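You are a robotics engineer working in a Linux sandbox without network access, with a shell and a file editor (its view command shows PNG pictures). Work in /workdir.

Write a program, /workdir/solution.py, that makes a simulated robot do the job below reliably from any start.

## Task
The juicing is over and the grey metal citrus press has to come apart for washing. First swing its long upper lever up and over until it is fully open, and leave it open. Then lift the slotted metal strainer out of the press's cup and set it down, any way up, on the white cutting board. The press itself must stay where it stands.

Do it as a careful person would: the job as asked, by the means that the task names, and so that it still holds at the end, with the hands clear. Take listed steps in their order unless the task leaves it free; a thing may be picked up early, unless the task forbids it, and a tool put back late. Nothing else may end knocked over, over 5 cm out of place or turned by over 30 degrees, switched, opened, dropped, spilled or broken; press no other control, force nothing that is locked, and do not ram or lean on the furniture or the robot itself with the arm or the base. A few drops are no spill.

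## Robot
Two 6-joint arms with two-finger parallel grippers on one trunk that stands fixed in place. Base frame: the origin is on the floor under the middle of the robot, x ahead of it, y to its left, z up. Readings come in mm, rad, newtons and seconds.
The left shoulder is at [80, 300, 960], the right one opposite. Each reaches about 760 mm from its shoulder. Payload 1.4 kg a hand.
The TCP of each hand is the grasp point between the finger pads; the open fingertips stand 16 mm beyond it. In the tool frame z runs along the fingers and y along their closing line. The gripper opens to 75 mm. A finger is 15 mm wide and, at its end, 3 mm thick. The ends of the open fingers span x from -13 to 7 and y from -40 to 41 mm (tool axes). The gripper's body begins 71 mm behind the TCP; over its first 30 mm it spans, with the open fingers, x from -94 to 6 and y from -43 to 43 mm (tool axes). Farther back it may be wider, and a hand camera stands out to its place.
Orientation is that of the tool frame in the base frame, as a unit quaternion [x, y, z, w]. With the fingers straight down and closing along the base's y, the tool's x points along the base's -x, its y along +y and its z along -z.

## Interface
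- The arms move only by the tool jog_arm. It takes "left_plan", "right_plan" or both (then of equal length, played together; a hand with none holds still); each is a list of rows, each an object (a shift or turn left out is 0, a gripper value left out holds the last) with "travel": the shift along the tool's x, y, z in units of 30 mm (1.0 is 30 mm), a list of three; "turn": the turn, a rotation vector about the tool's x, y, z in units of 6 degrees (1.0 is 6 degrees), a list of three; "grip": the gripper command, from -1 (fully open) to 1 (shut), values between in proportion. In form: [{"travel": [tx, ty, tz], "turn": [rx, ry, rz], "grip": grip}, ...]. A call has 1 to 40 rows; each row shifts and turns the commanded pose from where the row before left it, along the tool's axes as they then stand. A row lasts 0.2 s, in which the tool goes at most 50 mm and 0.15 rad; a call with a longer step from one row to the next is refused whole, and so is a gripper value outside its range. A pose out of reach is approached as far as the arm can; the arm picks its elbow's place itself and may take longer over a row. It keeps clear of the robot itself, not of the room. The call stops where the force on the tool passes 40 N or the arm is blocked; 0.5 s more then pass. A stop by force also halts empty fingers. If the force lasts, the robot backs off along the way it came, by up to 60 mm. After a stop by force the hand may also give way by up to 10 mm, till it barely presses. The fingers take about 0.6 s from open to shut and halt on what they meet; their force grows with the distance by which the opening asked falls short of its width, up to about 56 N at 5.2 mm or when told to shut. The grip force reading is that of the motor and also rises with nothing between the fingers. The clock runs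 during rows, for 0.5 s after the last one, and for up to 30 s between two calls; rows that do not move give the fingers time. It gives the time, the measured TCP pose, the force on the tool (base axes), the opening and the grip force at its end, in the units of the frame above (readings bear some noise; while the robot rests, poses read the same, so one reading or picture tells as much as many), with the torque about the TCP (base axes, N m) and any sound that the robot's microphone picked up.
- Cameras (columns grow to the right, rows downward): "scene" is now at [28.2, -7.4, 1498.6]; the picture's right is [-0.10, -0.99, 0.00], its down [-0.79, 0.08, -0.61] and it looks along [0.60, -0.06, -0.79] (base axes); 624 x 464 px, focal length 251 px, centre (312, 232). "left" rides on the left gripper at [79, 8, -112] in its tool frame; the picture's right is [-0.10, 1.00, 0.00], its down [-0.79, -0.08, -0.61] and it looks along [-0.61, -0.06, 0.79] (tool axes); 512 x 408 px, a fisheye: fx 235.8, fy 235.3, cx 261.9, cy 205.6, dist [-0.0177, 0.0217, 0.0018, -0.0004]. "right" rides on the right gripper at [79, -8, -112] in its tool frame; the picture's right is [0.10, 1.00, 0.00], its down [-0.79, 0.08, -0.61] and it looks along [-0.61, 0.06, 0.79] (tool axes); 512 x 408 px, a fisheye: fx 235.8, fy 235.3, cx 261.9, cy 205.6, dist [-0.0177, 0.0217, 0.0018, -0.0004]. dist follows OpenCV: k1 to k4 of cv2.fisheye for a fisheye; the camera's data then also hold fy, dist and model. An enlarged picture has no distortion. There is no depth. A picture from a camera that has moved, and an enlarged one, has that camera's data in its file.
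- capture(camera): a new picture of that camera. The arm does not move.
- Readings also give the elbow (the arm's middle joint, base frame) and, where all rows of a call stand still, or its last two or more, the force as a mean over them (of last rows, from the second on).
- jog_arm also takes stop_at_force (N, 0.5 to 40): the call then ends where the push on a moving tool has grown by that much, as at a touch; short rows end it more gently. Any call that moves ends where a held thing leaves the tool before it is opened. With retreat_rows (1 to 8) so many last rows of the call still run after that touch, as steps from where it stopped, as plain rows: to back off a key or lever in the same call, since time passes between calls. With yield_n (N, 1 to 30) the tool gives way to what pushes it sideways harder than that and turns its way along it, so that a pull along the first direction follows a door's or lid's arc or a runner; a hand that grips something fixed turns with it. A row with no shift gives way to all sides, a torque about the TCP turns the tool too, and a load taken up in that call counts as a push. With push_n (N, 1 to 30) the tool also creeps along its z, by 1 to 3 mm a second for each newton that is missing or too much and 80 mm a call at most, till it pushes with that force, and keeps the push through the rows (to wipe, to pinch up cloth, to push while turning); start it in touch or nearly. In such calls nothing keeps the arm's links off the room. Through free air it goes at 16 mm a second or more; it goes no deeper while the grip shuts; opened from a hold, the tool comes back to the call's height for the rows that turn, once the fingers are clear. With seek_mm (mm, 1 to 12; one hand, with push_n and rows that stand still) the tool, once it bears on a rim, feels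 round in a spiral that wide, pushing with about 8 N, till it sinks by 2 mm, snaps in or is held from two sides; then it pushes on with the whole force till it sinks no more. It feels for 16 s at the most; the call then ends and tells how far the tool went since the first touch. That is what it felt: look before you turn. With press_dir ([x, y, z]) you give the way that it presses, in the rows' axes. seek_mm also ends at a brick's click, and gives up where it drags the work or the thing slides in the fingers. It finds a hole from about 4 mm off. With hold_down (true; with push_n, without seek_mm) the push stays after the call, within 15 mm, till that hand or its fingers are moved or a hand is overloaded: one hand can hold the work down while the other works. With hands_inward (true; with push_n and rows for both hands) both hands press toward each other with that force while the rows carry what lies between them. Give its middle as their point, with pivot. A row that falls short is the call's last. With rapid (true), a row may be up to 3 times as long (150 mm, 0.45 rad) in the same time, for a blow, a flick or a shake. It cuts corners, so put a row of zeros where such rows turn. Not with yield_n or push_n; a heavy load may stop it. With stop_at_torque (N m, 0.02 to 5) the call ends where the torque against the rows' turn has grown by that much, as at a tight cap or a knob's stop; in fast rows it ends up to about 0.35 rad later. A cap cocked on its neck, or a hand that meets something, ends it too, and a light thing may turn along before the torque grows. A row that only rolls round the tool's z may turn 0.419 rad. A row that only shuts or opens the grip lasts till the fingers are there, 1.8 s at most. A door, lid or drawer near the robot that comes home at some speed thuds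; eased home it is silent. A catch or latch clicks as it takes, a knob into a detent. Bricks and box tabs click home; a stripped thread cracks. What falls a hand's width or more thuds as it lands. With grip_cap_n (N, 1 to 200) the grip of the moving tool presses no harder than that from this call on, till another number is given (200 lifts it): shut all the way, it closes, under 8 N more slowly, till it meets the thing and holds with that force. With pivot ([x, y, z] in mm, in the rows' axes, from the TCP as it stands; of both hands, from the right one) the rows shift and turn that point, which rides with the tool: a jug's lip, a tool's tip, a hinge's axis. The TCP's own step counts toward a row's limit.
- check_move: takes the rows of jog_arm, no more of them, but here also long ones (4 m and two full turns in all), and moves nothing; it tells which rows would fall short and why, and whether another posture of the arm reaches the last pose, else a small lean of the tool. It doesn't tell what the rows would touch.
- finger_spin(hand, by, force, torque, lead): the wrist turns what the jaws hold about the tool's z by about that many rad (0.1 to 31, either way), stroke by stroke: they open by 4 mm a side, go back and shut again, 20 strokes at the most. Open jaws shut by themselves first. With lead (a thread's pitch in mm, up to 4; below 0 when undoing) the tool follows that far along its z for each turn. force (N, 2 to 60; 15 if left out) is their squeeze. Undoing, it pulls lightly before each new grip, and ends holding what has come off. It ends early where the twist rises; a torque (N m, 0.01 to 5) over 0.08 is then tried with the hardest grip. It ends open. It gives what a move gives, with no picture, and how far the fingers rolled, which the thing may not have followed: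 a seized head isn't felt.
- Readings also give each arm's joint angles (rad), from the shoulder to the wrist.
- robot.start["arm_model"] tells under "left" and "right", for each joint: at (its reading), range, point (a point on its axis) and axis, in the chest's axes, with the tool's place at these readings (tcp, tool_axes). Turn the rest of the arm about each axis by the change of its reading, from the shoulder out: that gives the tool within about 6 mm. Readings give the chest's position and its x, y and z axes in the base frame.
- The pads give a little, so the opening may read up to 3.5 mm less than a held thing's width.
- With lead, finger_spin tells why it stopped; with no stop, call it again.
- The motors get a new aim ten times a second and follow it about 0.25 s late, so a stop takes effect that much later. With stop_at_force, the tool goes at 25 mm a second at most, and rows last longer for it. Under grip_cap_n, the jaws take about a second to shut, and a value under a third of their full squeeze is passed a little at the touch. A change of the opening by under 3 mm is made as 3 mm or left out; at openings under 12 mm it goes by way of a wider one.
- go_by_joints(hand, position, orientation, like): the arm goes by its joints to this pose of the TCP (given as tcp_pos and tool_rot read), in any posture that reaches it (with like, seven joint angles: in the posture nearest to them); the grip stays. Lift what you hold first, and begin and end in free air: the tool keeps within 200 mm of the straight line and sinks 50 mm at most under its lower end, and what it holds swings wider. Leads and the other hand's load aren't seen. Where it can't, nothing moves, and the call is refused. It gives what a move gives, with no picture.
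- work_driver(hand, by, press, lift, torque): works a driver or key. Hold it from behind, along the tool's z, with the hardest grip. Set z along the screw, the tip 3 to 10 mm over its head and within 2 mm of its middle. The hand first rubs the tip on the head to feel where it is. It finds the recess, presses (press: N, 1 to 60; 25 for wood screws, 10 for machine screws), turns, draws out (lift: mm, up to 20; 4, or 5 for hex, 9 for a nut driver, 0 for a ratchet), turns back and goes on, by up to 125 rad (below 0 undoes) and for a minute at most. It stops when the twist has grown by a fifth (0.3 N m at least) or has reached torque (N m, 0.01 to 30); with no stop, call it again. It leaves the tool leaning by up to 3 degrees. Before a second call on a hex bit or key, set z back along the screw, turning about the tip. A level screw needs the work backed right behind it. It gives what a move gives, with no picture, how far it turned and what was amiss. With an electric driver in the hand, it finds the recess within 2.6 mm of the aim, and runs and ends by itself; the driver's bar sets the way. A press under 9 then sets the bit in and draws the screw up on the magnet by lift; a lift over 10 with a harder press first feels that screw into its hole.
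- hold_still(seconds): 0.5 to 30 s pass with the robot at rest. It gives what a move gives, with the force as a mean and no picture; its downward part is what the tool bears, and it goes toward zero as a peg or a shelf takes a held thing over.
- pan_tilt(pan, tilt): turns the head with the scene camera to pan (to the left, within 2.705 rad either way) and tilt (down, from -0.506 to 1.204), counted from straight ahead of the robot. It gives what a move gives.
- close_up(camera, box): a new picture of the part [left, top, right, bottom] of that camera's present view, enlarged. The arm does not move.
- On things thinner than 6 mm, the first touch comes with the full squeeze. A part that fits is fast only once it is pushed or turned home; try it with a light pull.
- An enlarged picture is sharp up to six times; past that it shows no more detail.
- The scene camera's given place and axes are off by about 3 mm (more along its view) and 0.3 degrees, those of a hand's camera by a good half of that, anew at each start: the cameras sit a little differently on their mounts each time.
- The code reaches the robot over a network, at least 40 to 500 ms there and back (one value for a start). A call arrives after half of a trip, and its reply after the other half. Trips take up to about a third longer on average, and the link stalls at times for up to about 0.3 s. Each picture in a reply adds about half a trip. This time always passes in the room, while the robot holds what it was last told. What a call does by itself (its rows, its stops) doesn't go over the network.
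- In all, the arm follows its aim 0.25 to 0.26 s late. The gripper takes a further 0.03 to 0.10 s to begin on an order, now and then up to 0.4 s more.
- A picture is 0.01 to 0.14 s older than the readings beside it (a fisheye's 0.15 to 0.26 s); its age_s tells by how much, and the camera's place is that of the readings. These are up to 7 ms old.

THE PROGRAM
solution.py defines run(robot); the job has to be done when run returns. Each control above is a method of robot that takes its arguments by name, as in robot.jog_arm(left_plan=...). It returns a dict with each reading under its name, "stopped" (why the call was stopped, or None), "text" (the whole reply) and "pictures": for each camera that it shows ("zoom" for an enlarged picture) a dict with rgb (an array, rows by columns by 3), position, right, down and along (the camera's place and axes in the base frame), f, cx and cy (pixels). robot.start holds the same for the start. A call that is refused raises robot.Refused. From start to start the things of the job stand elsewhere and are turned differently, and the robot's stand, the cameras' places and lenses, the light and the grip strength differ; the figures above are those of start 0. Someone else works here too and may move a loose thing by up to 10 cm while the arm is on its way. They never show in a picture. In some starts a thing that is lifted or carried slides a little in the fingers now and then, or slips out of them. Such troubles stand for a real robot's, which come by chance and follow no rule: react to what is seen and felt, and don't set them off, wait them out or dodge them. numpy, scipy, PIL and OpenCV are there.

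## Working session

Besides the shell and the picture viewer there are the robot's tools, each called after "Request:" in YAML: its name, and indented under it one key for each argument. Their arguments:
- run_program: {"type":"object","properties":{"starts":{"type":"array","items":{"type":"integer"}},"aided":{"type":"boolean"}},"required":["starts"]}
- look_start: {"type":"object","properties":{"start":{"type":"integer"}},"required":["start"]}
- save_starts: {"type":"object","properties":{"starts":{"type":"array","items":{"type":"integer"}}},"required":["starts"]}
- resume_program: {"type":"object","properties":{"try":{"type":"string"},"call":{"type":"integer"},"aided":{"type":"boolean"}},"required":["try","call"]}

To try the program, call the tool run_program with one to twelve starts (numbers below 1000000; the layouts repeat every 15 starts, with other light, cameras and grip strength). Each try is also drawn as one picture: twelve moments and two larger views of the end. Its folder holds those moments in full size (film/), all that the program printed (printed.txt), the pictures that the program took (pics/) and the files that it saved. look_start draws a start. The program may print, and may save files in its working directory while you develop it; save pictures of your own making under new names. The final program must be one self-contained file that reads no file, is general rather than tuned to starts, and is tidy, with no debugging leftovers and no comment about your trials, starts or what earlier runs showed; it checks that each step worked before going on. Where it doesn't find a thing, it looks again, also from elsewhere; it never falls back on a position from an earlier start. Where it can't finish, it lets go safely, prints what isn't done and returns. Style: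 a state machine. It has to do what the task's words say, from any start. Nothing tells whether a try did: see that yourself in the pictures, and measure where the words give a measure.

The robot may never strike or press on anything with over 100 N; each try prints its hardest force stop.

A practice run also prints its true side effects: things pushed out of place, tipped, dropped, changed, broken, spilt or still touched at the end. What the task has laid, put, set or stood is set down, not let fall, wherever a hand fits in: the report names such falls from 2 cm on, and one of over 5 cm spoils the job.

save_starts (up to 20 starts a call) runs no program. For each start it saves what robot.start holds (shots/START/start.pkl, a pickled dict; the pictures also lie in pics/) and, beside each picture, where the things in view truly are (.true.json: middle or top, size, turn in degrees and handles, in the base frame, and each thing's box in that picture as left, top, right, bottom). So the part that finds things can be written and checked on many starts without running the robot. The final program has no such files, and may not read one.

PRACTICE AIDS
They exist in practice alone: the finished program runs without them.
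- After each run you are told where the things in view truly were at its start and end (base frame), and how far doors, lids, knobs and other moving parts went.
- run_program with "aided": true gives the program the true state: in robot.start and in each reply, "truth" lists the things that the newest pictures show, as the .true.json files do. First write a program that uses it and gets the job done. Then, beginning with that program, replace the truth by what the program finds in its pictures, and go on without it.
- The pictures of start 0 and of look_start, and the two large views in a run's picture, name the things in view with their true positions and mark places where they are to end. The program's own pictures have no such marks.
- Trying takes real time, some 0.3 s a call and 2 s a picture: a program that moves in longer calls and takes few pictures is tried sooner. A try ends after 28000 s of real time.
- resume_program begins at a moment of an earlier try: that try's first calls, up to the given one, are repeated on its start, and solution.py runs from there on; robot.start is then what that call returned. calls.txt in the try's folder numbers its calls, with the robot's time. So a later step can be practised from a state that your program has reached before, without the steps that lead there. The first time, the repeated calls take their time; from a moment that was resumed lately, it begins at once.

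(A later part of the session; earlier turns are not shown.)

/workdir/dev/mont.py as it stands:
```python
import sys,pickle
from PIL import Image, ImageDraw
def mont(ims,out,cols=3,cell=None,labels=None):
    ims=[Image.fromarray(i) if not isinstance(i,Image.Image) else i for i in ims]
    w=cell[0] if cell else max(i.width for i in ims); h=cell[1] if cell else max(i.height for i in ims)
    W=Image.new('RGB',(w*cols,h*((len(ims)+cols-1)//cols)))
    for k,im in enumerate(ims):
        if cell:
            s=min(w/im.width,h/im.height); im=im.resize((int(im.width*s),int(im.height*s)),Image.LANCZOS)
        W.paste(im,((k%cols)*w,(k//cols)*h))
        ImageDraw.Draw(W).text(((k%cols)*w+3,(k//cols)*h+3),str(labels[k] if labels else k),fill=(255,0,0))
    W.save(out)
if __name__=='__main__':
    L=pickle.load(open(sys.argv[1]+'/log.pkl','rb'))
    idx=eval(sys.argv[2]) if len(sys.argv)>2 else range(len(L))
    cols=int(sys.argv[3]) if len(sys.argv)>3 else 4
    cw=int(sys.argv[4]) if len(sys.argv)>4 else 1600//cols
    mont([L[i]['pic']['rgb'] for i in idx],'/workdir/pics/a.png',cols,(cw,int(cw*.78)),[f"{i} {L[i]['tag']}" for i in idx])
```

Request:
run_program:
  starts: [15,16,17,18,19,20,21,22,23,25,26,27]
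  aided: true

```text
start 15: the program ran to its end; ended at 15 s after 12 calls; force stops 0; side effects: none; picture: runs/009_start15/film.png
truly, at the start (base frame, mm): citrus press lever middle [576.0, 115.0, 994.0], turned to 143.0 degrees (shut 143.0, open 0.0); slotted strainer middle [578.0, 123.0, 962.0], turned 63.0 degrees; board top [550.0, -287.0, 921.0], turned 1.0 degrees; seasoning sachet middle [474.0, 320.0, 915.0], turned -140.0 degrees; lemon half middle [461.0, -348.0, 930.0]; lemon middle [459.0, -228.0, 949.0], turned 31.0 degrees; right front ring knob middle [190.0, 527.0, 840.0], turned to 0.0 degrees (shut 0.0, open 180.0); plastic board middle [550.0, -287.0, 915.0], turned 1.0 degrees; avocado chunk middle [581.0, 325.0, 932.0]; avocado chunk middle [584.0, 360.0, 936.0]; tomato piece middle [591.0, 316.0, 944.0]; tablespoon middle [574.0, 315.0, 972.0], turned -11.0 degrees; dark blue dishcloth middle [504.0, 537.0, 919.0], its own corners [[648.0, 531.0, 914.0], [532.0, 675.0, 916.0], [368.0, 540.0, 913.0], [474.0, 406.0, 918.0]], 82% lying open; lemon half middle [549.0, -207.0, 937.0]; tomato piece middle [609.0, 323.0, 953.0]; avocado chunk middle [611.0, 334.0, 937.0]
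truly, at the end (base frame, mm): citrus press lever middle [576.0, 115.0, 994.0], turned to 143.0 degrees (shut 143.0, open 0.0); slotted strainer middle [578.0, 123.0, 962.0], turned 63.0 degrees; board top [550.0, -287.0, 921.0], turned 1.0 degrees; seasoning sachet middle [474.0, 320.0, 915.0], turned -140.0 degrees; lemon half middle [461.0, -348.0, 930.0]; right front ring knob middle [190.0, 527.0, 840.0], turned to 0.0 degrees (shut 0.0, open 180.0); dark blue dishcloth middle [504.0, 537.0, 919.0], its own corners [[648.0, 531.0, 914.0], [532.0, 675.0, 916.0], [368.0, 540.0, 913.0], [474.0, 406.0, 918.0]], 82% lying open; tablespoon middle [574.0, 315.0, 972.0], turned -11.0 degrees; avocado chunk middle [581.0, 325.0, 932.0]; avocado chunk middle [584.0, 360.0, 936.0]; tomato piece middle [608.0, 403.0, 959.0]; avocado chunk middle [600.0, 398.0, 934.0]; tomato piece middle [612.0, 342.0, 955.0]; tomato piece middle [614.0, 386.0, 961.0]; avocado chunk middle [611.0, 334.0, 937.0]; tomato piece middle [622.0, 367.0, 954.0]
truly, parts that move: citrus press lever turns from 143 (shut) to 0 (open) degrees: 143 at the start, 143 to 143 on the way, 143 at the end; right front ring knob turns from 0 (shut) to 180 (open) degrees: 0 at the start, 0 to 0 on the way, 0 at the end
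2.7 left [ 301.1  359.4 1074.9] err [ 1.1 -0.6 -0.1] [ 0.3  0.7 -0.3] None F [2.0, -0.2, 4.0] gap 75.1 0.0 []
6.1 right [ 248.8 -489.1 1055.8] err [-1.2  0.9 -4.2] [0.5 0.9 0.5] None F [3.8, -1.6, 0.8] gap 75.1 0.1 []
11.9 left [ 301.1  359.2 1074.9] err [ 1.1 -0.8 -0.1] [ 0.3  0.6 -0.2] None F [2.3, -0.2, 3.2] gap 30.4 0.0 []
13.9 right [ 248.7 -489.5 1056. ] err [-1.3  0.5 -4. ] [0.5 0.8 0.3] None F [0.8, -0.3, 1.0] gap 30.2 0.1 []

start 16: the program ran to its end; ended at 9 s after 12 calls; force stops 0; side effects: none; picture: runs/009_start16/film.png
truly, at the start (base frame, mm): citrus press lever middle [526.0, 65.0, 994.0], turned to 143.0 degrees (shut 143.0, open 0.0); slotted strainer middle [528.0, 73.0, 962.0], turned 63.0 degrees; board top [474.0, -292.0, 921.0], turned -95.0 degrees; seasoning sachet middle [424.0, 270.0, 915.0], turned -140.0 degrees; avocado chunk middle [531.0, 275.0, 932.0]; tablespoon middle [524.0, 265.0, 972.0], turned -11.0 degrees; avocado chunk middle [534.0, 310.0, 936.0]; dark blue dishcloth middle [454.0, 487.0, 919.0], its own corners [[598.0, 481.0, 914.0], [482.0, 625.0, 916.0], [318.0, 490.0, 913.0], [424.0, 356.0, 918.0]], 82% lying open; tomato piece middle [562.0, 292.0, 955.0]; avocado chunk middle [550.0, 348.0, 934.0]; tomato piece middle [558.0, 353.0, 959.0]; tomato piece middle [564.0, 336.0, 961.0]; avocado chunk middle [561.0, 284.0, 937.0]; tomato piece middle [572.0, 317.0, 954.0]; tomato piece middle [571.0, 366.0, 963.0]; tomato piece middle [576.0, 352.0, 964.0]
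truly, at the end (base frame, mm): citrus press lever middle [526.0, 65.0, 994.0], turned to 143.0 degrees (shut 143.0, open 0.0); slotted strainer middle [528.0, 73.0, 962.0], turned 63.0 degrees; board top [474.0, -292.0, 921.0], turned -95.0 degrees; seasoning sachet middle [424.0, 270.0, 915.0], turned -140.0 degrees; dark blue dishcloth middle [454.0, 487.0, 919.0], its own corners [[598.0, 481.0, 914.0], [482.0, 625.0, 916.0], [318.0, 490.0, 913.0], [424.0, 356.0, 918.0]], 82% lying open; avocado chunk middle [534.0, 310.0, 936.0]; tablespoon middle [524.0, 265.0, 972.0], turned -11.0 degrees; tomato piece middle [558.0, 353.0, 959.0]; avocado chunk middle [531.0, 275.0, 932.0]; avocado chunk middle [550.0, 348.0, 934.0]; tomato piece middle [564.0, 336.0, 961.0]; tomato piece middle [571.0, 366.0, 963.0]; tomato piece middle [562.0, 292.0, 955.0]; tomato piece middle [576.0, 352.0, 964.0]; tomato piece middle [572.0, 317.0, 954.0]; right front ring knob middle [140.0, 477.0, 840.0], turned to 0.0 degrees (shut 0.0, open 180.0)
truly, parts that move: citrus press lever turns from 143 (shut) to 0 (open) degrees: 143 at the start, 143 to 143 on the way, 143 at the end; right front ring knob turns from 0 (shut) to 180 (open) degrees: 0 at the start, 0 to 0 on the way, 0 at the end
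1.8 left [ 298.7  360.  1075.7] err [-1.3  0.   0.7] [ 0.1  0.5 -0. ] None F [2.6, -0.4, 3.4] gap 75.0 0.0 []
4.0 right [ 249.1 -488.6 1057.4] err [-0.9  1.4 -2.6] [0.9 0.5 0.6] None F [2.8, -2.0, 2.5] gap 75.0 0.1 []
7.2 left [ 299.   359.8 1074.9] err [-1.  -0.2 -0.1] [ 0.   0.5 -0.2] None F [1.2, -0.6, 2.4] gap 30.4 0.1 []
8.7 right [ 249.5 -488.7 1057.6] err [-0.5  1.3 -2.4] [0.8 0.4 0.5] None F [0.2, 0.4, -1.1] gap 30.2 0.0 []

start 17: the program ran to its end; ended at 10 s after 12 calls; force stops 0; side effects: none; picture: runs/009_start17/film.png
truly, at the start (base frame, mm): citrus press lever middle [526.0, 165.0, 994.0], turned to 143.0 degrees (shut 143.0, open 0.0); slotted strainer middle [528.0, 173.0, 962.0], turned 63.0 degrees; board top [442.0, -252.0, 921.0], turned 90.0 degrees; seasoning sachet middle [424.0, 370.0, 915.0], turned -140.0 degrees; lemon middle [382.0, -342.0, 949.0], turned 120.0 degrees; tablespoon middle [524.0, 365.0, 972.0], turned -11.0 degrees; lemon half middle [362.0, -252.0, 937.0]; avocado chunk middle [531.0, 375.0, 932.0]; tomato piece middle [541.0, 366.0, 944.0]; avocado chunk middle [534.0, 410.0, 936.0]; citrus press middle [509.0, 131.0, 960.0], turned 63.0 degrees; tomato piece middle [562.0, 392.0, 955.0]; avocado chunk middle [561.0, 384.0, 937.0]; peeled avocado half middle [578.0, 348.0, 929.0]; lemon half middle [502.0, -342.0, 930.0]; tomato piece middle [581.0, 377.0, 953.0]
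truly, at the end (base frame, mm): citrus press lever middle [526.0, 165.0, 994.0], turned to 143.0 degrees (shut 143.0, open 0.0); slotted strainer middle [528.0, 173.0, 962.0], turned 63.0 degrees; board top [442.0, -252.0, 921.0], turned 90.0 degrees; seasoning sachet middle [424.0, 370.0, 915.0], turned -140.0 degrees; lemon middle [382.0, -342.0, 949.0], turned 120.0 degrees; tablespoon middle [524.0, 365.0, 972.0], turned -11.0 degrees; lemon half middle [362.0, -252.0, 937.0]; avocado chunk middle [531.0, 375.0, 932.0]; avocado chunk middle [534.0, 410.0, 936.0]; tomato piece middle [562.0, 392.0, 955.0]; avocado chunk middle [561.0, 384.0, 937.0]; tomato piece middle [564.0, 436.0, 961.0]; tomato piece middle [558.0, 453.0, 959.0]; avocado chunk middle [550.0, 448.0, 934.0]; serving bowl middle [510.0, -605.0, 960.0], turned 90.0 degrees; tomato piece middle [572.0, 417.0, 954.0]
truly, parts that move: citrus press lever turns from 143 (shut) to 0 (open) degrees: 143 at the start, 143 to 143 on the way, 143 at the end
1.8 left [ 300.4  361.4 1075.1] err [0.4 1.4 0.1] [ 0.   0.4 -0.2] None F [2.9, -0.6, 3.9] gap 75.0 0.1 []
4.0 right [ 251.1 -488.7 1057.4] err [ 1.1  1.3 -2.6] [0.9 0.5 0.7] None F [0.1, 0.7, -1.5] gap 75.0 0.0 []
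7.8 left [ 300.5  361.5 1075.1] err [0.5 1.5 0.1] [ 0.1  0.2 -0.2] None F [3.3, -0.4, 3.1] gap 30.0 0.0 []
9.5 right [ 251.3 -488.8 1057.8] err [ 1.3  1.2 -2.2] [0.8 0.5 0.3] None F [-0.8, 1.0, -2.2] gap 30.0 0.1 []

start 18: the program ran to its end; ended at 11 s after 12 calls; force stops 0; side effects: none; picture: runs/009_start18/film.png
truly, at the start (base frame, mm): citrus press lever middle [576.0, 65.0, 994.0], turned to 143.0 degrees (shut 143.0, open 0.0); slotted strainer middle [578.0, 73.0, 962.0], turned 63.0 degrees; board top [560.0, -324.0, 921.0], turned 90.0 degrees; seasoning sachet middle [474.0, 270.0, 915.0], turned -140.0 degrees; lemon half middle [480.0, -324.0, 937.0]; right front ring knob middle [190.0, 477.0, 840.0], turned to 0.0 degrees (shut 0.0, open 180.0); lemon middle [500.0, -414.0, 949.0], turned 120.0 degrees; plastic board middle [560.0, -324.0, 915.0], turned 90.0 degrees; dark blue dishcloth middle [504.0, 487.0, 919.0], its own corners [[648.0, 481.0, 914.0], [532.0, 625.0, 916.0], [368.0, 490.0, 913.0], [474.0, 356.0, 918.0]], 82% lying open; avocado chunk middle [581.0, 275.0, 932.0]; avocado chunk middle [584.0, 310.0, 936.0]; tomato piece middle [591.0, 266.0, 944.0]; tablespoon middle [574.0, 265.0, 972.0], turned -11.0 degrees; avocado chunk middle [600.0, 348.0, 934.0]; avocado chunk middle [611.0, 284.0, 937.0]; tomato piece middle [609.0, 273.0, 953.0]
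truly, at the end (base frame, mm): citrus press lever middle [576.0, 65.0, 994.0], turned to 143.0 degrees (shut 143.0, open 0.0); slotted strainer middle [578.0, 73.0, 962.0], turned 63.0 degrees; board top [560.0, -324.0, 921.0], turned 90.0 degrees; seasoning sachet middle [474.0, 270.0, 915.0], turned -140.0 degrees; lemon middle [500.0, -414.0, 949.0], turned 120.0 degrees; right front ring knob middle [190.0, 477.0, 840.0], turned to 0.0 degrees (shut 0.0, open 180.0); dark blue dishcloth middle [504.0, 487.0, 919.0], its own corners [[648.0, 481.0, 914.0], [532.0, 625.0, 916.0], [368.0, 490.0, 913.0], [474.0, 356.0, 918.0]], 82% lying open; lemon half middle [480.0, -324.0, 937.0]; right rear ring knob middle [125.0, 477.0, 840.0], turned to 0.0 degrees (shut 0.0, open 180.0); avocado chunk middle [584.0, 310.0, 936.0]; tablespoon middle [574.0, 265.0, 972.0], turned -11.0 degrees; avocado chunk middle [581.0, 275.0, 932.0]; tomato piece middle [608.0, 353.0, 959.0]; avocado chunk middle [600.0, 348.0, 934.0]; avocado chunk middle [611.0, 284.0, 937.0]; avocado chunk middle [624.0, 377.0, 930.0]
truly, parts that move: citrus press lever turns from 143 (shut) to 0 (open) degrees: 143 at the start, 143 to 143 on the way, 143 at the end; right front ring knob turns from 0 (shut) to 180 (open) degrees: 0 at the start, 0 to 0 on the way, 0 at the end; right rear ring knob turns from 0 (shut) to 180 (open) degrees: 0 at the start, 0 to 0 on the way, 0 at the end
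2.6 left [ 301.1  359.  1075. ] err [ 1.1 -1.   0. ] [0.  0.2 0.1] None F [3.1, -1.4, 3.5] gap 75.0 0.0 []
5.6 right [ 248.1 -488.4 1057.2] err [-1.9  1.6 -2.8] [0.2 0.7 0.1] None F [-1.9, 1.6, -4.4] gap 75.0 0.0 []
9.3 left [ 300.8  359.2 1075.2] err [ 0.8 -0.8  0.2] [0.1 0.1 0.1] None F [1.1, -0.9, -0.1] gap 30.1 0.0 []
10.9 right [ 249.  -488.6 1058.7] err [-1.   1.4 -1.3] [0.2 0.5 0.2] None F [-1.2, 2.4, -1.9] gap 29.4 0.1 []

start 19: the program ran to its end; ended at 16 s after 12 calls; force stops 0; side effects: none; picture: runs/009_start19/film.png
truly, at the start (base frame, mm): citrus press lever middle [526.0, 65.0, 994.0], turned to 143.0 degrees (shut 143.0, open 0.0); slotted strainer middle [528.0, 73.0, 962.0], turned 63.0 degrees; board top [510.0, -417.0, 921.0], turned 90.0 degrees; right front ring knob middle [140.0, 477.0, 840.0], turned to 0.0 degrees (shut 0.0, open 180.0); lemon half middle [430.0, -417.0, 937.0]; dark blue dishcloth middle [454.0, 487.0, 919.0], its own corners [[598.0, 481.0, 914.0], [482.0, 625.0, 916.0], [318.0, 490.0, 913.0], [424.0, 356.0, 918.0]], 82% lying open; right rear ring knob middle [75.0, 477.0, 840.0], turned to 0.0 degrees (shut 0.0, open 180.0); plastic board middle [510.0, -417.0, 915.0], turned 90.0 degrees; seasoning sachet middle [424.0, 270.0, 915.0], turned -140.0 degrees; lemon middle [450.0, -507.0, 949.0], turned 120.0 degrees; bowl cupboard drawer middle [575.0, -197.0, 747.0], slid to 0.0 (shut 0.0, open 380.0); avocado chunk middle [550.0, 348.0, 934.0]; avocado chunk middle [534.0, 310.0, 936.0]; tomato piece middle [558.0, 353.0, 959.0]; tomato piece middle [571.0, 366.0, 963.0]; tomato piece middle [564.0, 336.0, 961.0]
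truly, at the end (base frame, mm): citrus press lever middle [526.0, 65.0, 994.0], turned to 143.0 degrees (shut 143.0, open 0.0); slotted strainer middle [528.0, 73.0, 962.0], turned 63.0 degrees; board top [510.0, -417.0, 921.0], turned 90.0 degrees; seasoning sachet middle [424.0, 270.0, 915.0], turned -140.0 degrees; lemon middle [450.0, -507.0, 949.0], turned 120.0 degrees; lemon half middle [430.0, -417.0, 937.0]; dark blue dishcloth middle [454.0, 487.0, 919.0], its own corners [[598.0, 481.0, 914.0], [482.0, 625.0, 916.0], [318.0, 490.0, 913.0], [424.0, 356.0, 918.0]], 82% lying open; avocado chunk middle [534.0, 310.0, 936.0]; tablespoon middle [524.0, 265.0, 972.0], turned -11.0 degrees; tomato piece middle [558.0, 353.0, 959.0]; avocado chunk middle [531.0, 275.0, 932.0]; avocado chunk middle [550.0, 348.0, 934.0]; tomato piece middle [564.0, 336.0, 961.0]; tomato piece middle [571.0, 366.0, 963.0]; tomato piece middle [562.0, 292.0, 955.0]; tomato piece middle [576.0, 352.0, 964.0]
truly, parts that move: citrus press lever turns from 143 (shut) to 0 (open) degrees: 143 at the start, 143 to 143 on the way, 143 at the end; right front ring knob turns from 0 (shut) to 180 (open) degrees: 0 at the start, 0 to 0 on the way, 0 at the end; right rear ring knob turns from 0 (shut) to 180 (open) degrees: 0 at the start, 0 to 0 on the way, 0 at the end; bowl cupboard drawer slides from 0 (shut) to 380 (open) mm: 0 at the start, 0 to 0 on the way, 0 at the end
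2.2 left [ 298.9  358.5 1076. ] err [-1.1 -1.5  1. ] [-0.3  0.2 -0.2] None F [1.3, -1.1, -0.1] gap 75.1 0.1 []
5.9 right [ 248.2 -487.7 1059.9] err [-1.8  2.3 -0.1] [ 0.1  0.5 -0. ] None F [0.0, 0.5, -0.5] gap 75.1 0.0 []
12.4 left [ 298.7  359.  1076. ] err [-1.3 -1.   1. ] [-0.1  0.3 -0.2] None F [0.4, 0.7, 0.9] gap 29.6 0.0 []
14.8 right [ 248.2 -488.7 1060.3] err [-1.8  1.3  0.3] [ 0.2  0.2 -0.2] None F [-0.6, 1.1, -1.8] gap 30.3 0.0 []

start 20: the program ran to its end; ended at 15 s after 12 calls; force stops 0; side effects: none; picture: runs/009_start20/film.png
truly, at the start (base frame, mm): citrus press lever middle [626.0, 65.0, 994.0], turned to 143.0 degrees (shut 143.0, open 0.0); slotted strainer middle [628.0, 73.0, 962.0], turned 63.0 degrees; board top [575.0, -328.0, 921.0], turned -102.0 degrees; seasoning sachet middle [524.0, 270.0, 915.0], turned -140.0 degrees; avocado chunk middle [631.0, 275.0, 932.0]; right front ring knob middle [240.0, 477.0, 840.0], turned to 0.0 degrees (shut 0.0, open 180.0); avocado chunk middle [634.0, 310.0, 936.0]; dark blue dishcloth middle [554.0, 487.0, 919.0], its own corners [[698.0, 481.0, 914.0], [582.0, 625.0, 916.0], [418.0, 490.0, 913.0], [524.0, 356.0, 918.0]], 82% lying open; lemon half middle [534.0, -228.0, 930.0]; tomato piece middle [641.0, 266.0, 944.0]; avocado chunk middle [650.0, 348.0, 934.0]; tablespoon middle [624.0, 265.0, 972.0], turned -11.0 degrees; avocado chunk middle [661.0, 284.0, 937.0]; tomato piece middle [662.0, 292.0, 955.0]; plastic board middle [575.0, -328.0, 915.0], turned -102.0 degrees; tomato piece middle [658.0, 353.0, 959.0]
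truly, at the end (base frame, mm): citrus press lever middle [626.0, 65.0, 994.0], turned to 143.0 degrees (shut 143.0, open 0.0); slotted strainer middle [628.0, 73.0, 962.0], turned 63.0 degrees; board top [575.0, -328.0, 921.0], turned -102.0 degrees; seasoning sachet middle [524.0, 270.0, 915.0], turned -140.0 degrees; avocado chunk middle [631.0, 275.0, 932.0]; avocado chunk middle [634.0, 310.0, 936.0]; tablespoon middle [624.0, 265.0, 972.0], turned -11.0 degrees; dark blue dishcloth middle [554.0, 487.0, 919.0], its own corners [[698.0, 481.0, 914.0], [582.0, 625.0, 916.0], [418.0, 490.0, 913.0], [524.0, 356.0, 918.0]], 82% lying open; avocado chunk middle [650.0, 348.0, 934.0]; tomato piece middle [662.0, 292.0, 955.0]; tomato piece middle [658.0, 353.0, 959.0]; tomato piece middle [664.0, 336.0, 961.0]; avocado chunk middle [661.0, 284.0, 937.0]; tomato piece middle [672.0, 317.0, 954.0]; tomato piece middle [671.0, 366.0, 963.0]; tomato piece middle [676.0, 352.0, 964.0]
truly, parts that move: citrus press lever turns from 143 (shut) to 0 (open) degrees: 143 at the start, 143 to 143 on the way, 143 at the end; right front ring knob turns from 0 (shut) to 180 (open) degrees: 0 at the start, 0 to 0 on the way, 0 at the end
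['left hand out of reach, approached as far as the arm can: row 5 (row 5: joint 4 at its end (1 is at the shoulder); short by 5.0 mm and 0.0 rad)']
1.8 left [ 400.4  304.3 1013.1] err [100.4 -55.7 -61.9] [ -3.   26.2 -14.5] None F [0.1, -1.0, 0.5] gap 75.0 0.1 []
5.3 right [ 248.4 -486.6 1059.7] err [-1.6  3.4 -0.3] [ 0.2  0.3 -0. ] None F [-1.9, 3.5, -5.4] gap 75.0 0.0 []
11.7 left [ 400.9  304.2 1013.2] err [ 0.5 -0.1  0.1] [-0.  -0.1  0.1] None F [0.2, -0.2, 1.3] gap 29.4 0.1 []
14.1 right [ 248.3 -486.8 1059.7] err [-1.7  3.2 -0.3] [0.2 0.4 0.1] None F [0.0, 2.5, -1.2] gap 30.2 0.0 []

start 21: the program ran to its end; ended at 12 s after 12 calls; force stops 0; side effects: none; picture: runs/009_start21/film.png
truly, at the start (base frame, mm): citrus press lever middle [526.0, 115.0, 994.0], turned to 143.0 degrees (shut 143.0, open 0.0); slotted strainer middle [528.0, 123.0, 962.0], turned 63.0 degrees; board top [549.0, -326.0, 921.0], turned -72.0 degrees; seasoning sachet middle [424.0, 320.0, 915.0], turned -140.0 degrees; lemon half middle [464.0, -259.0, 930.0]; avocado chunk middle [531.0, 325.0, 932.0]; tomato piece middle [541.0, 316.0, 944.0]; plastic board middle [549.0, -326.0, 915.0], turned -72.0 degrees; tablespoon middle [524.0, 315.0, 972.0], turned -11.0 degrees; avocado chunk middle [534.0, 360.0, 936.0]; citrus press middle [509.0, 81.0, 960.0], turned 63.0 degrees; tomato piece middle [559.0, 323.0, 953.0]; avocado chunk middle [561.0, 334.0, 937.0]; peeled avocado half middle [578.0, 298.0, 929.0]; tomato piece middle [562.0, 342.0, 955.0]; lemon middle [578.0, -222.0, 949.0], turned -42.0 degrees
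truly, at the end (base frame, mm): citrus press lever middle [526.0, 115.0, 994.0], turned to 143.0 degrees (shut 143.0, open 0.0); slotted strainer middle [528.0, 123.0, 962.0], turned 63.0 degrees; board top [549.0, -326.0, 921.0], turned -72.0 degrees; seasoning sachet middle [424.0, 320.0, 915.0], turned -140.0 degrees; tablespoon middle [524.0, 315.0, 972.0], turned -11.0 degrees; avocado chunk middle [534.0, 360.0, 936.0]; avocado chunk middle [531.0, 325.0, 932.0]; tomato piece middle [541.0, 316.0, 944.0]; dark blue dishcloth middle [454.0, 537.0, 919.0], its own corners [[598.0, 531.0, 914.0], [482.0, 675.0, 916.0], [318.0, 540.0, 913.0], [424.0, 406.0, 918.0]], 82% lying open; tomato piece middle [558.0, 403.0, 959.0]; tomato piece middle [562.0, 342.0, 955.0]; avocado chunk middle [550.0, 398.0, 934.0]; tomato piece middle [559.0, 323.0, 953.0]; tomato piece middle [564.0, 386.0, 961.0]; avocado chunk middle [561.0, 334.0, 937.0]; tomato piece middle [572.0, 367.0, 954.0]
truly, parts that move: citrus press lever turns from 143 (shut) to 0 (open) degrees: 143 at the start, 143 to 143 on the way, 143 at the end
2.6 left [ 298.9  359.5 1074.7] err [-1.1 -0.5 -0.3] [0.  0.5 0.3] None F [2.2, 0.1, 3.9] gap 74.9 0.0 []
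6.1 right [ 247.7 -486.  1060. ] err [-2.3  4.   0. ] [ 0.3  0.5 -0.1] None F [-1.8, 1.7, -1.5] gap 74.9 0.0 []
10.2 left [ 298.8  359.9 1073.9] err [-1.2 -0.1 -1.1] [-0.   0.3  0.2] None F [1.4, -1.3, 2.2] gap 30.1 0.0 []
12.1 right [ 247.7 -486.1 1060. ] err [-2.3  3.9  0. ] [ 0.3  0.4 -0.1] None F [-0.4, 2.5, -1.9] gap 30.1 0.2 []

start 22: the program ran to its end; ended at 12 s after 12 calls; force stops 0; side effects: none; picture: runs/009_start22/film.png
truly, at the start (base frame, mm): citrus press lever middle [526.0, 65.0, 994.0], turned to 143.0 degrees (shut 143.0, open 0.0); slotted strainer middle [528.0, 73.0, 962.0], turned 63.0 degrees; board top [493.0, -338.0, 921.0], turned -93.0 degrees; lemon half middle [438.0, -245.0, 930.0]; plastic board middle [493.0, -338.0, 915.0], turned -93.0 degrees; right front ring knob middle [140.0, 477.0, 840.0], turned to 0.0 degrees (shut 0.0, open 180.0); dark blue dishcloth middle [454.0, 487.0, 919.0], its own corners [[598.0, 481.0, 914.0], [482.0, 625.0, 916.0], [318.0, 490.0, 913.0], [424.0, 356.0, 918.0]], 82% lying open; right rear ring knob middle [75.0, 477.0, 840.0], turned to 0.0 degrees (shut 0.0, open 180.0); lemon middle [558.0, -251.0, 949.0], turned -63.0 degrees; lemon half middle [573.0, -342.0, 937.0]; seasoning sachet middle [424.0, 270.0, 915.0], turned -140.0 degrees; bowl cupboard drawer middle [575.0, -197.0, 747.0], slid to 0.0 (shut 0.0, open 380.0); avocado chunk middle [550.0, 348.0, 934.0]; tomato piece middle [558.0, 353.0, 959.0]; avocado chunk middle [534.0, 310.0, 936.0]; tomato piece middle [571.0, 366.0, 963.0]
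truly, at the end (base frame, mm): citrus press lever middle [526.0, 65.0, 994.0], turned to 143.0 degrees (shut 143.0, open 0.0); slotted strainer middle [528.0, 73.0, 962.0], turned 63.0 degrees; board top [493.0, -338.0, 921.0], turned -93.0 degrees; seasoning sachet middle [424.0, 270.0, 915.0], turned -140.0 degrees; dark blue dishcloth middle [454.0, 487.0, 919.0], its own corners [[598.0, 481.0, 914.0], [482.0, 625.0, 916.0], [318.0, 490.0, 913.0], [424.0, 356.0, 918.0]], 82% lying open; avocado chunk middle [534.0, 310.0, 936.0]; tablespoon middle [524.0, 265.0, 972.0], turned -11.0 degrees; tomato piece middle [558.0, 353.0, 959.0]; avocado chunk middle [531.0, 275.0, 932.0]; avocado chunk middle [550.0, 348.0, 934.0]; tomato piece middle [564.0, 336.0, 961.0]; tomato piece middle [571.0, 366.0, 963.0]; tomato piece middle [562.0, 292.0, 955.0]; tomato piece middle [576.0, 352.0, 964.0]; tomato piece middle [572.0, 317.0, 954.0]; avocado chunk middle [561.0, 284.0, 937.0]
truly, parts that move: citrus press lever turns from 143 (shut) to 0 (open) degrees: 143 at the start, 143 to 143 on the way, 143 at the end; right front ring knob turns from 0 (shut) to 180 (open) degrees: 0 at the start, 0 to 0 on the way, 0 at the end; right rear ring knob turns from 0 (shut) to 180 (open) degrees: 0 at the start, 0 to 0 on the way, 0 at the end; bowl cupboard drawer slides from 0 (shut) to 380 (open) mm: 0 at the start, 0 to 0 on the way, 0 at the end
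1.8 left [ 300.9  359.8 1075.5] err [ 0.9 -0.2  0.5] [-0.4  0.3 -0.4] None F [-0.5, 0.9, 0.1] gap 75.1 0.2 []
5.3 right [ 248.8 -486.  1058. ] err [-1.2  4.  -2. ] [-0.1  0.6 -0.2] None F [-2.8, 3.3, -3.6] gap 75.1 0.0 []
9.4 left [ 300.8  359.4 1075.6] err [ 0.8 -0.6  0.6] [-0.3  0.2 -0.1] None F [0.8, 0.7, 1.8] gap 30.7 0.0 []
11.3 right [ 249.1 -487.4 1058.8] err [-0.9  2.6 -1.2] [-0.1  0.3 -0.4] None F [-1.1, 1.3, -2.1] gap 30.2 0.1 []

start 23: the program ran to its end; ended at 11 s after 12 calls; force stops 0; side effects: none; picture: runs/009_start23/film.png
truly, at the start (base frame, mm): citrus press lever middle [526.0, 65.0, 994.0], turned to 143.0 degrees (shut 143.0, open 0.0); slotted strainer middle [528.0, 73.0, 962.0], turned 63.0 degrees; board top [459.0, -380.0, 921.0], turned 90.0 degrees; seasoning sachet middle [424.0, 270.0, 915.0], turned -140.0 degrees; lemon middle [399.0, -470.0, 949.0], turned 120.0 degrees; lemon half middle [379.0, -380.0, 937.0]; avocado chunk middle [531.0, 275.0, 932.0]; tablespoon middle [524.0, 265.0, 972.0], turned -11.0 degrees; avocado chunk middle [534.0, 310.0, 936.0]; tomato piece middle [541.0, 266.0, 944.0]; dark blue dishcloth middle [454.0, 487.0, 919.0], its own corners [[598.0, 481.0, 914.0], [482.0, 625.0, 916.0], [318.0, 490.0, 913.0], [424.0, 356.0, 918.0]], 82% lying open; plastic board middle [459.0, -380.0, 915.0], turned 90.0 degrees; avocado chunk middle [550.0, 348.0, 934.0]; tomato piece middle [562.0, 292.0, 955.0]; tomato piece middle [558.0, 353.0, 959.0]; tomato piece middle [564.0, 336.0, 961.0]
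truly, at the end (base frame, mm): citrus press lever middle [526.0, 65.0, 994.0], turned to 143.0 degrees (shut 143.0, open 0.0); slotted strainer middle [528.0, 73.0, 962.0], turned 63.0 degrees; board top [459.0, -380.0, 921.0], turned 90.0 degrees; lemon middle [399.0, -470.0, 949.0], turned 120.0 degrees; lemon half middle [379.0, -380.0, 937.0]; seasoning sachet middle [424.0, 270.0, 915.0], turned -140.0 degrees; dark blue dishcloth middle [454.0, 487.0, 919.0], its own corners [[598.0, 481.0, 914.0], [482.0, 625.0, 916.0], [318.0, 490.0, 913.0], [424.0, 356.0, 918.0]], 82% lying open; plastic board middle [459.0, -380.0, 915.0], turned 90.0 degrees; avocado chunk middle [534.0, 310.0, 936.0]; tomato piece middle [558.0, 353.0, 959.0]; tablespoon middle [524.0, 265.0, 972.0], turned -11.0 degrees; avocado chunk middle [531.0, 275.0, 932.0]; avocado chunk middle [550.0, 348.0, 934.0]; tomato piece middle [564.0, 336.0, 961.0]; tomato piece middle [562.0, 292.0, 955.0]; lemon half middle [519.0, -470.0, 930.0]
truly, parts that move: citrus press lever turns from 143 (shut) to 0 (open) degrees: 143 at the start, 143 to 143 on the way, 143 at the end
1.9 left [ 298.2  360.3 1074.6] err [-1.8  0.3 -0.4] [ 0.4  0.5 -0.1] None F [3.7, -0.4, 5.2] gap 75.0 0.1 []
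4.2 right [ 248.8 -489.  1056.1] err [-1.2  1.  -3.9] [0.9 0.6 0.7] None F [1.2, -0.8, 0.5] gap 75.0 0.1 []
8.8 left [ 298.4  360.1 1074.9] err [-1.6  0.1 -0.1] [ 0.5  0.3 -0.1] None F [1.9, 0.6, 2.6] gap 30.2 0.0 []
10.6 right [ 248.9 -488.8 1056.2] err [-1.1  1.2 -3.8] [1.1 0.5 0.3] None F [0.9, 0.8, -0.4] gap 30.1 0.1 []

start 25: the program ran to its end; ended at 11 s after 12 calls; force stops 0; side effects: none; picture: runs/009_start25/film.png
truly, at the start (base frame, mm): citrus press lever middle [526.0, 65.0, 994.0], turned to 143.0 degrees (shut 143.0, open 0.0); slotted strainer middle [528.0, 73.0, 962.0], turned 63.0 degrees; board top [553.0, -391.0, 921.0], turned 82.0 degrees; right front ring knob middle [140.0, 477.0, 840.0], turned to 0.0 degrees (shut 0.0, open 180.0); lemon half middle [474.0, -380.0, 937.0]; dark blue dishcloth middle [454.0, 487.0, 919.0], its own corners [[598.0, 481.0, 914.0], [482.0, 625.0, 916.0], [318.0, 490.0, 913.0], [424.0, 356.0, 918.0]], 82% lying open; right rear ring knob middle [75.0, 477.0, 840.0], turned to 0.0 degrees (shut 0.0, open 180.0); plastic board middle [553.0, -391.0, 915.0], turned 82.0 degrees; lemon middle [481.0, -472.0, 949.0], turned 112.0 degrees; seasoning sachet middle [424.0, 270.0, 915.0], turned -140.0 degrees; bowl cupboard drawer middle [575.0, -197.0, 747.0], slid to 0.0 (shut 0.0, open 380.0); avocado chunk middle [550.0, 348.0, 934.0]; tomato piece middle [558.0, 353.0, 959.0]; avocado chunk middle [534.0, 310.0, 936.0]; dial middle [480.0, 710.0, 958.0], turned to 0.0 degrees (shut 0.0, open 355.0); avocado chunk middle [574.0, 377.0, 930.0]
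truly, at the end (base frame, mm): citrus press lever middle [526.0, 65.0, 994.0], turned to 143.0 degrees (shut 143.0, open 0.0); slotted strainer middle [528.0, 73.0, 962.0], turned 63.0 degrees; board top [553.0, -391.0, 921.0], turned 82.0 degrees; seasoning sachet middle [424.0, 270.0, 915.0], turned -140.0 degrees; dark blue dishcloth middle [454.0, 487.0, 919.0], its own corners [[598.0, 481.0, 914.0], [482.0, 625.0, 916.0], [318.0, 490.0, 913.0], [424.0, 356.0, 918.0]], 82% lying open; lemon middle [481.0, -472.0, 949.0], turned 112.0 degrees; lemon half middle [474.0, -380.0, 937.0]; avocado chunk middle [534.0, 310.0, 936.0]; tablespoon middle [524.0, 265.0, 972.0], turned -11.0 degrees; tomato piece middle [558.0, 353.0, 959.0]; avocado chunk middle [531.0, 275.0, 932.0]; avocado chunk middle [550.0, 348.0, 934.0]; tomato piece middle [564.0, 336.0, 961.0]; tomato piece middle [571.0, 366.0, 963.0]; tomato piece middle [562.0, 292.0, 955.0]; tomato piece middle [576.0, 352.0, 964.0]
truly, parts that move: citrus press lever turns from 143 (shut) to 0 (open) degrees: 143 at the start, 143 to 143 on the way, 143 at the end; right front ring knob turns from 0 (shut) to 180 (open) degrees: 0 at the start, 0 to 0 on the way, 0 at the end; right rear ring knob turns from 0 (shut) to 180 (open) degrees: 0 at the start, 0 to 0 on the way, 0 at the end; bowl cupboard drawer slides from 0 (shut) to 380 (open) mm: 0 at the start, 0 to 0 on the way, 0 at the end; dial turns from 0 (shut) to 355 (open) degrees: 0 at the start, 0 to 0 on the way, 0 at the end
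1.8 left [ 299.3  360.6 1074.5] err [-0.7  0.6 -0.5] [-0.2  0.2 -0.1] None F [0.3, 1.0, 1.6] gap 75.0 0.1 []
5.3 right [ 247.8 -487.4 1060.5] err [-2.2  2.6  0.5] [ 0.2  0.6 -0.2] None F [1.5, -0.3, 0.8] gap 75.0 0.0 []
8.9 left [ 299.3  360.7 1074.5] err [-0.7  0.7 -0.5] [-0.3  0.2 -0.2] None F [0.1, 0.3, -0.8] gap 30.3 0.0 []
11.1 right [ 248.2 -487.7 1060.5] err [-1.8  2.3  0.5] [ 0.3  0.4 -0.1] None F [0.0, 1.6, -1.0] gap 29.7 0.3 []

start 26: the program ran to its end; ended at 14 s after 12 calls; force stops 0; side effects: none; picture: runs/009_start26/film.png
truly, at the start (base frame, mm): citrus press lever middle [526.0, 65.0, 994.0], turned to 143.0 degrees (shut 143.0, open 0.0); slotted strainer middle [528.0, 73.0, 962.0], turned 63.0 degrees; board top [542.0, -359.0, 921.0], turned 107.0 degrees; seasoning sachet middle [424.0, 270.0, 915.0], turned -140.0 degrees; lemon half middle [466.0, -382.0, 937.0]; avocado chunk middle [531.0, 275.0, 932.0]; avocado chunk middle [534.0, 310.0, 936.0]; dark blue dishcloth middle [454.0, 487.0, 919.0], its own corners [[598.0, 481.0, 914.0], [482.0, 625.0, 916.0], [318.0, 490.0, 913.0], [424.0, 356.0, 918.0]], 82% lying open; tomato piece middle [541.0, 266.0, 944.0]; tablespoon middle [524.0, 265.0, 972.0], turned -11.0 degrees; avocado chunk middle [550.0, 348.0, 934.0]; avocado chunk middle [561.0, 284.0, 937.0]; tomato piece middle [559.0, 273.0, 953.0]; tomato piece middle [562.0, 292.0, 955.0]; tomato piece middle [558.0, 353.0, 959.0]; plastic board middle [542.0, -359.0, 915.0], turned 107.0 degrees
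truly, at the end (base frame, mm): citrus press lever middle [526.0, 65.0, 994.0], turned to 143.0 degrees (shut 143.0, open 0.0); slotted strainer middle [528.0, 73.0, 962.0], turned 63.0 degrees; board top [542.0, -359.0, 921.0], turned 107.0 degrees; seasoning sachet middle [424.0, 270.0, 915.0], turned -140.0 degrees; dark blue dishcloth middle [454.0, 487.0, 919.0], its own corners [[598.0, 481.0, 914.0], [482.0, 625.0, 916.0], [318.0, 490.0, 913.0], [424.0, 356.0, 918.0]], 82% lying open; lemon half middle [466.0, -382.0, 937.0]; lemon middle [511.0, -462.0, 949.0], turned 137.0 degrees; avocado chunk middle [534.0, 310.0, 936.0]; tomato piece middle [558.0, 353.0, 959.0]; tablespoon middle [524.0, 265.0, 972.0], turned -11.0 degrees; avocado chunk middle [531.0, 275.0, 932.0]; avocado chunk middle [550.0, 348.0, 934.0]; tomato piece middle [564.0, 336.0, 961.0]; tomato piece middle [571.0, 366.0, 963.0]; tomato piece middle [562.0, 292.0, 955.0]; tomato piece middle [576.0, 352.0, 964.0]
truly, parts that move: citrus press lever turns from 143 (shut) to 0 (open) degrees: 143 at the start, 143 to 143 on the way, 143 at the end
2.7 left [ 299.4  360.4 1076.4] err [-0.6  0.4  1.4] [0.2 0.1 0.1] None F [0.4, -1.7, 1.7] gap 75.0 0.1 []
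6.4 right [ 247.7 -487.  1057.1] err [-2.3  3.  -2.9] [ 0.2  0.5 -0.2] None F [-2.1, 2.8, -3.6] gap 75.0 0.0 []
11.7 left [ 299.3  360.5 1076.4] err [-0.7  0.5  1.4] [ 0.1 -0.   0.2] None F [0.8, -0.2, 1.9] gap 30.1 0.0 []
13.7 right [ 248.2 -487.2 1057.4] err [-1.8  2.8 -2.6] [ 0.1  0.4 -0.1] None F [-1.4, 2.0, -3.3] gap 30.4 0.1 []

start 27: the program ran to its end; ended at 11 s after 12 calls; force stops 0; side effects: none; picture: runs/009_start27/film.png
truly, at the start (base frame, mm): citrus press lever middle [526.0, 65.0, 994.0], turned to 143.0 degrees (shut 143.0, open 0.0); slotted strainer middle [528.0, 73.0, 962.0], turned 63.0 degrees; board top [544.0, -387.0, 921.0], turned 174.0 degrees; right front ring knob middle [140.0, 477.0, 840.0], turned to 0.0 degrees (shut 0.0, open 180.0); dark blue dishcloth middle [454.0, 487.0, 919.0], its own corners [[598.0, 481.0, 914.0], [482.0, 625.0, 916.0], [318.0, 490.0, 913.0], [424.0, 356.0, 918.0]], 82% lying open; right rear ring knob middle [75.0, 477.0, 840.0], turned to 0.0 degrees (shut 0.0, open 180.0); plastic board middle [544.0, -387.0, 915.0], turned 174.0 degrees; seasoning sachet middle [424.0, 270.0, 915.0], turned -140.0 degrees; bowl cupboard drawer middle [575.0, -197.0, 747.0], slid to 0.0 (shut 0.0, open 380.0); lemon half middle [535.0, -466.0, 937.0]; avocado chunk middle [550.0, 348.0, 934.0]; tomato piece middle [558.0, 353.0, 959.0]; avocado chunk middle [534.0, 310.0, 936.0]; tomato piece middle [571.0, 366.0, 963.0]; tomato piece middle [564.0, 336.0, 961.0]; lemon half middle [640.0, -338.0, 930.0]
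truly, at the end (base frame, mm): citrus press lever middle [526.0, 65.0, 994.0], turned to 143.0 degrees (shut 143.0, open 0.0); slotted strainer middle [528.0, 73.0, 962.0], turned 63.0 degrees; board top [544.0, -387.0, 921.0], turned 174.0 degrees; seasoning sachet middle [424.0, 270.0, 915.0], turned -140.0 degrees; dark blue dishcloth middle [454.0, 487.0, 919.0], its own corners [[598.0, 481.0, 914.0], [482.0, 625.0, 916.0], [318.0, 490.0, 913.0], [424.0, 356.0, 918.0]], 82% lying open; avocado chunk middle [534.0, 310.0, 936.0]; tomato piece middle [558.0, 353.0, 959.0]; tablespoon middle [524.0, 265.0, 972.0], turned -11.0 degrees; avocado chunk middle [531.0, 275.0, 932.0]; avocado chunk middle [550.0, 348.0, 934.0]; tomato piece middle [564.0, 336.0, 961.0]; tomato piece middle [571.0, 366.0, 963.0]; tomato piece middle [562.0, 292.0, 955.0]; tomato piece middle [576.0, 352.0, 964.0]; tomato piece middle [572.0, 317.0, 954.0]; right front ring knob middle [140.0, 477.0, 840.0], turned to 0.0 degrees (shut 0.0, open 180.0)
truly, parts that move: citrus press lever turns from 143 (shut) to 0 (open) degrees: 143 at the start, 143 to 143 on the way, 143 at the end; right front ring knob turns from 0 (shut) to 180 (open) degrees: 0 at the start, 0 to 0 on the way, 0 at the end; right rear ring knob turns from 0 (shut) to 180 (open) degrees: 0 at the start, 0 to 0 on the way, 0 at the end; bowl cupboard drawer slides from 0 (shut) to 380 (open) mm: 0 at the start, 0 to 0 on the way, 0 at the end
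1.9 left [ 299.3  362.1 1075. ] err [-0.7  2.1  0. ] [-0.4  0.5 -0. ] None F [2.2, 2.9, 5.1] gap 75.1 0.1 []
5.3 right [ 248.2 -486.3 1057.9] err [-1.8  3.7 -2.1] [-0.   0.7 -0.1] None F [-2.5, 3.9, -4.2] gap 75.1 0.0 []
8.9 left [ 299.1  362.  1074.6] err [-0.9  2.  -0.4] [-0.2  0.2  0. ] None F [-0.2, -0.4, -0.9] gap 30.1 0.0 []
10.6 right [ 249.1 -487.  1058.6] err [-0.9  3.  -1.4] [-0.1  0.6 -0.1] None F [-1.3, 1.7, -2.1] gap 30.2 0.0 []
```

```bash
cd /workdir/dev; python - <<'E'
import pickle,glob
from mont import mont
R=sorted(glob.glob('../runs/009_*'))
Ls=[pickle.load(open(r+'/log.pkl','rb')) for r in R]
mont([L[1]['pic']['rgb'] for L in Ls]+[Ls[0][i]['pic']['rgb'] for i in (3,4,5,6)],'../pics/a.png',4,(460,342))
E
```

```text
(no output)
```

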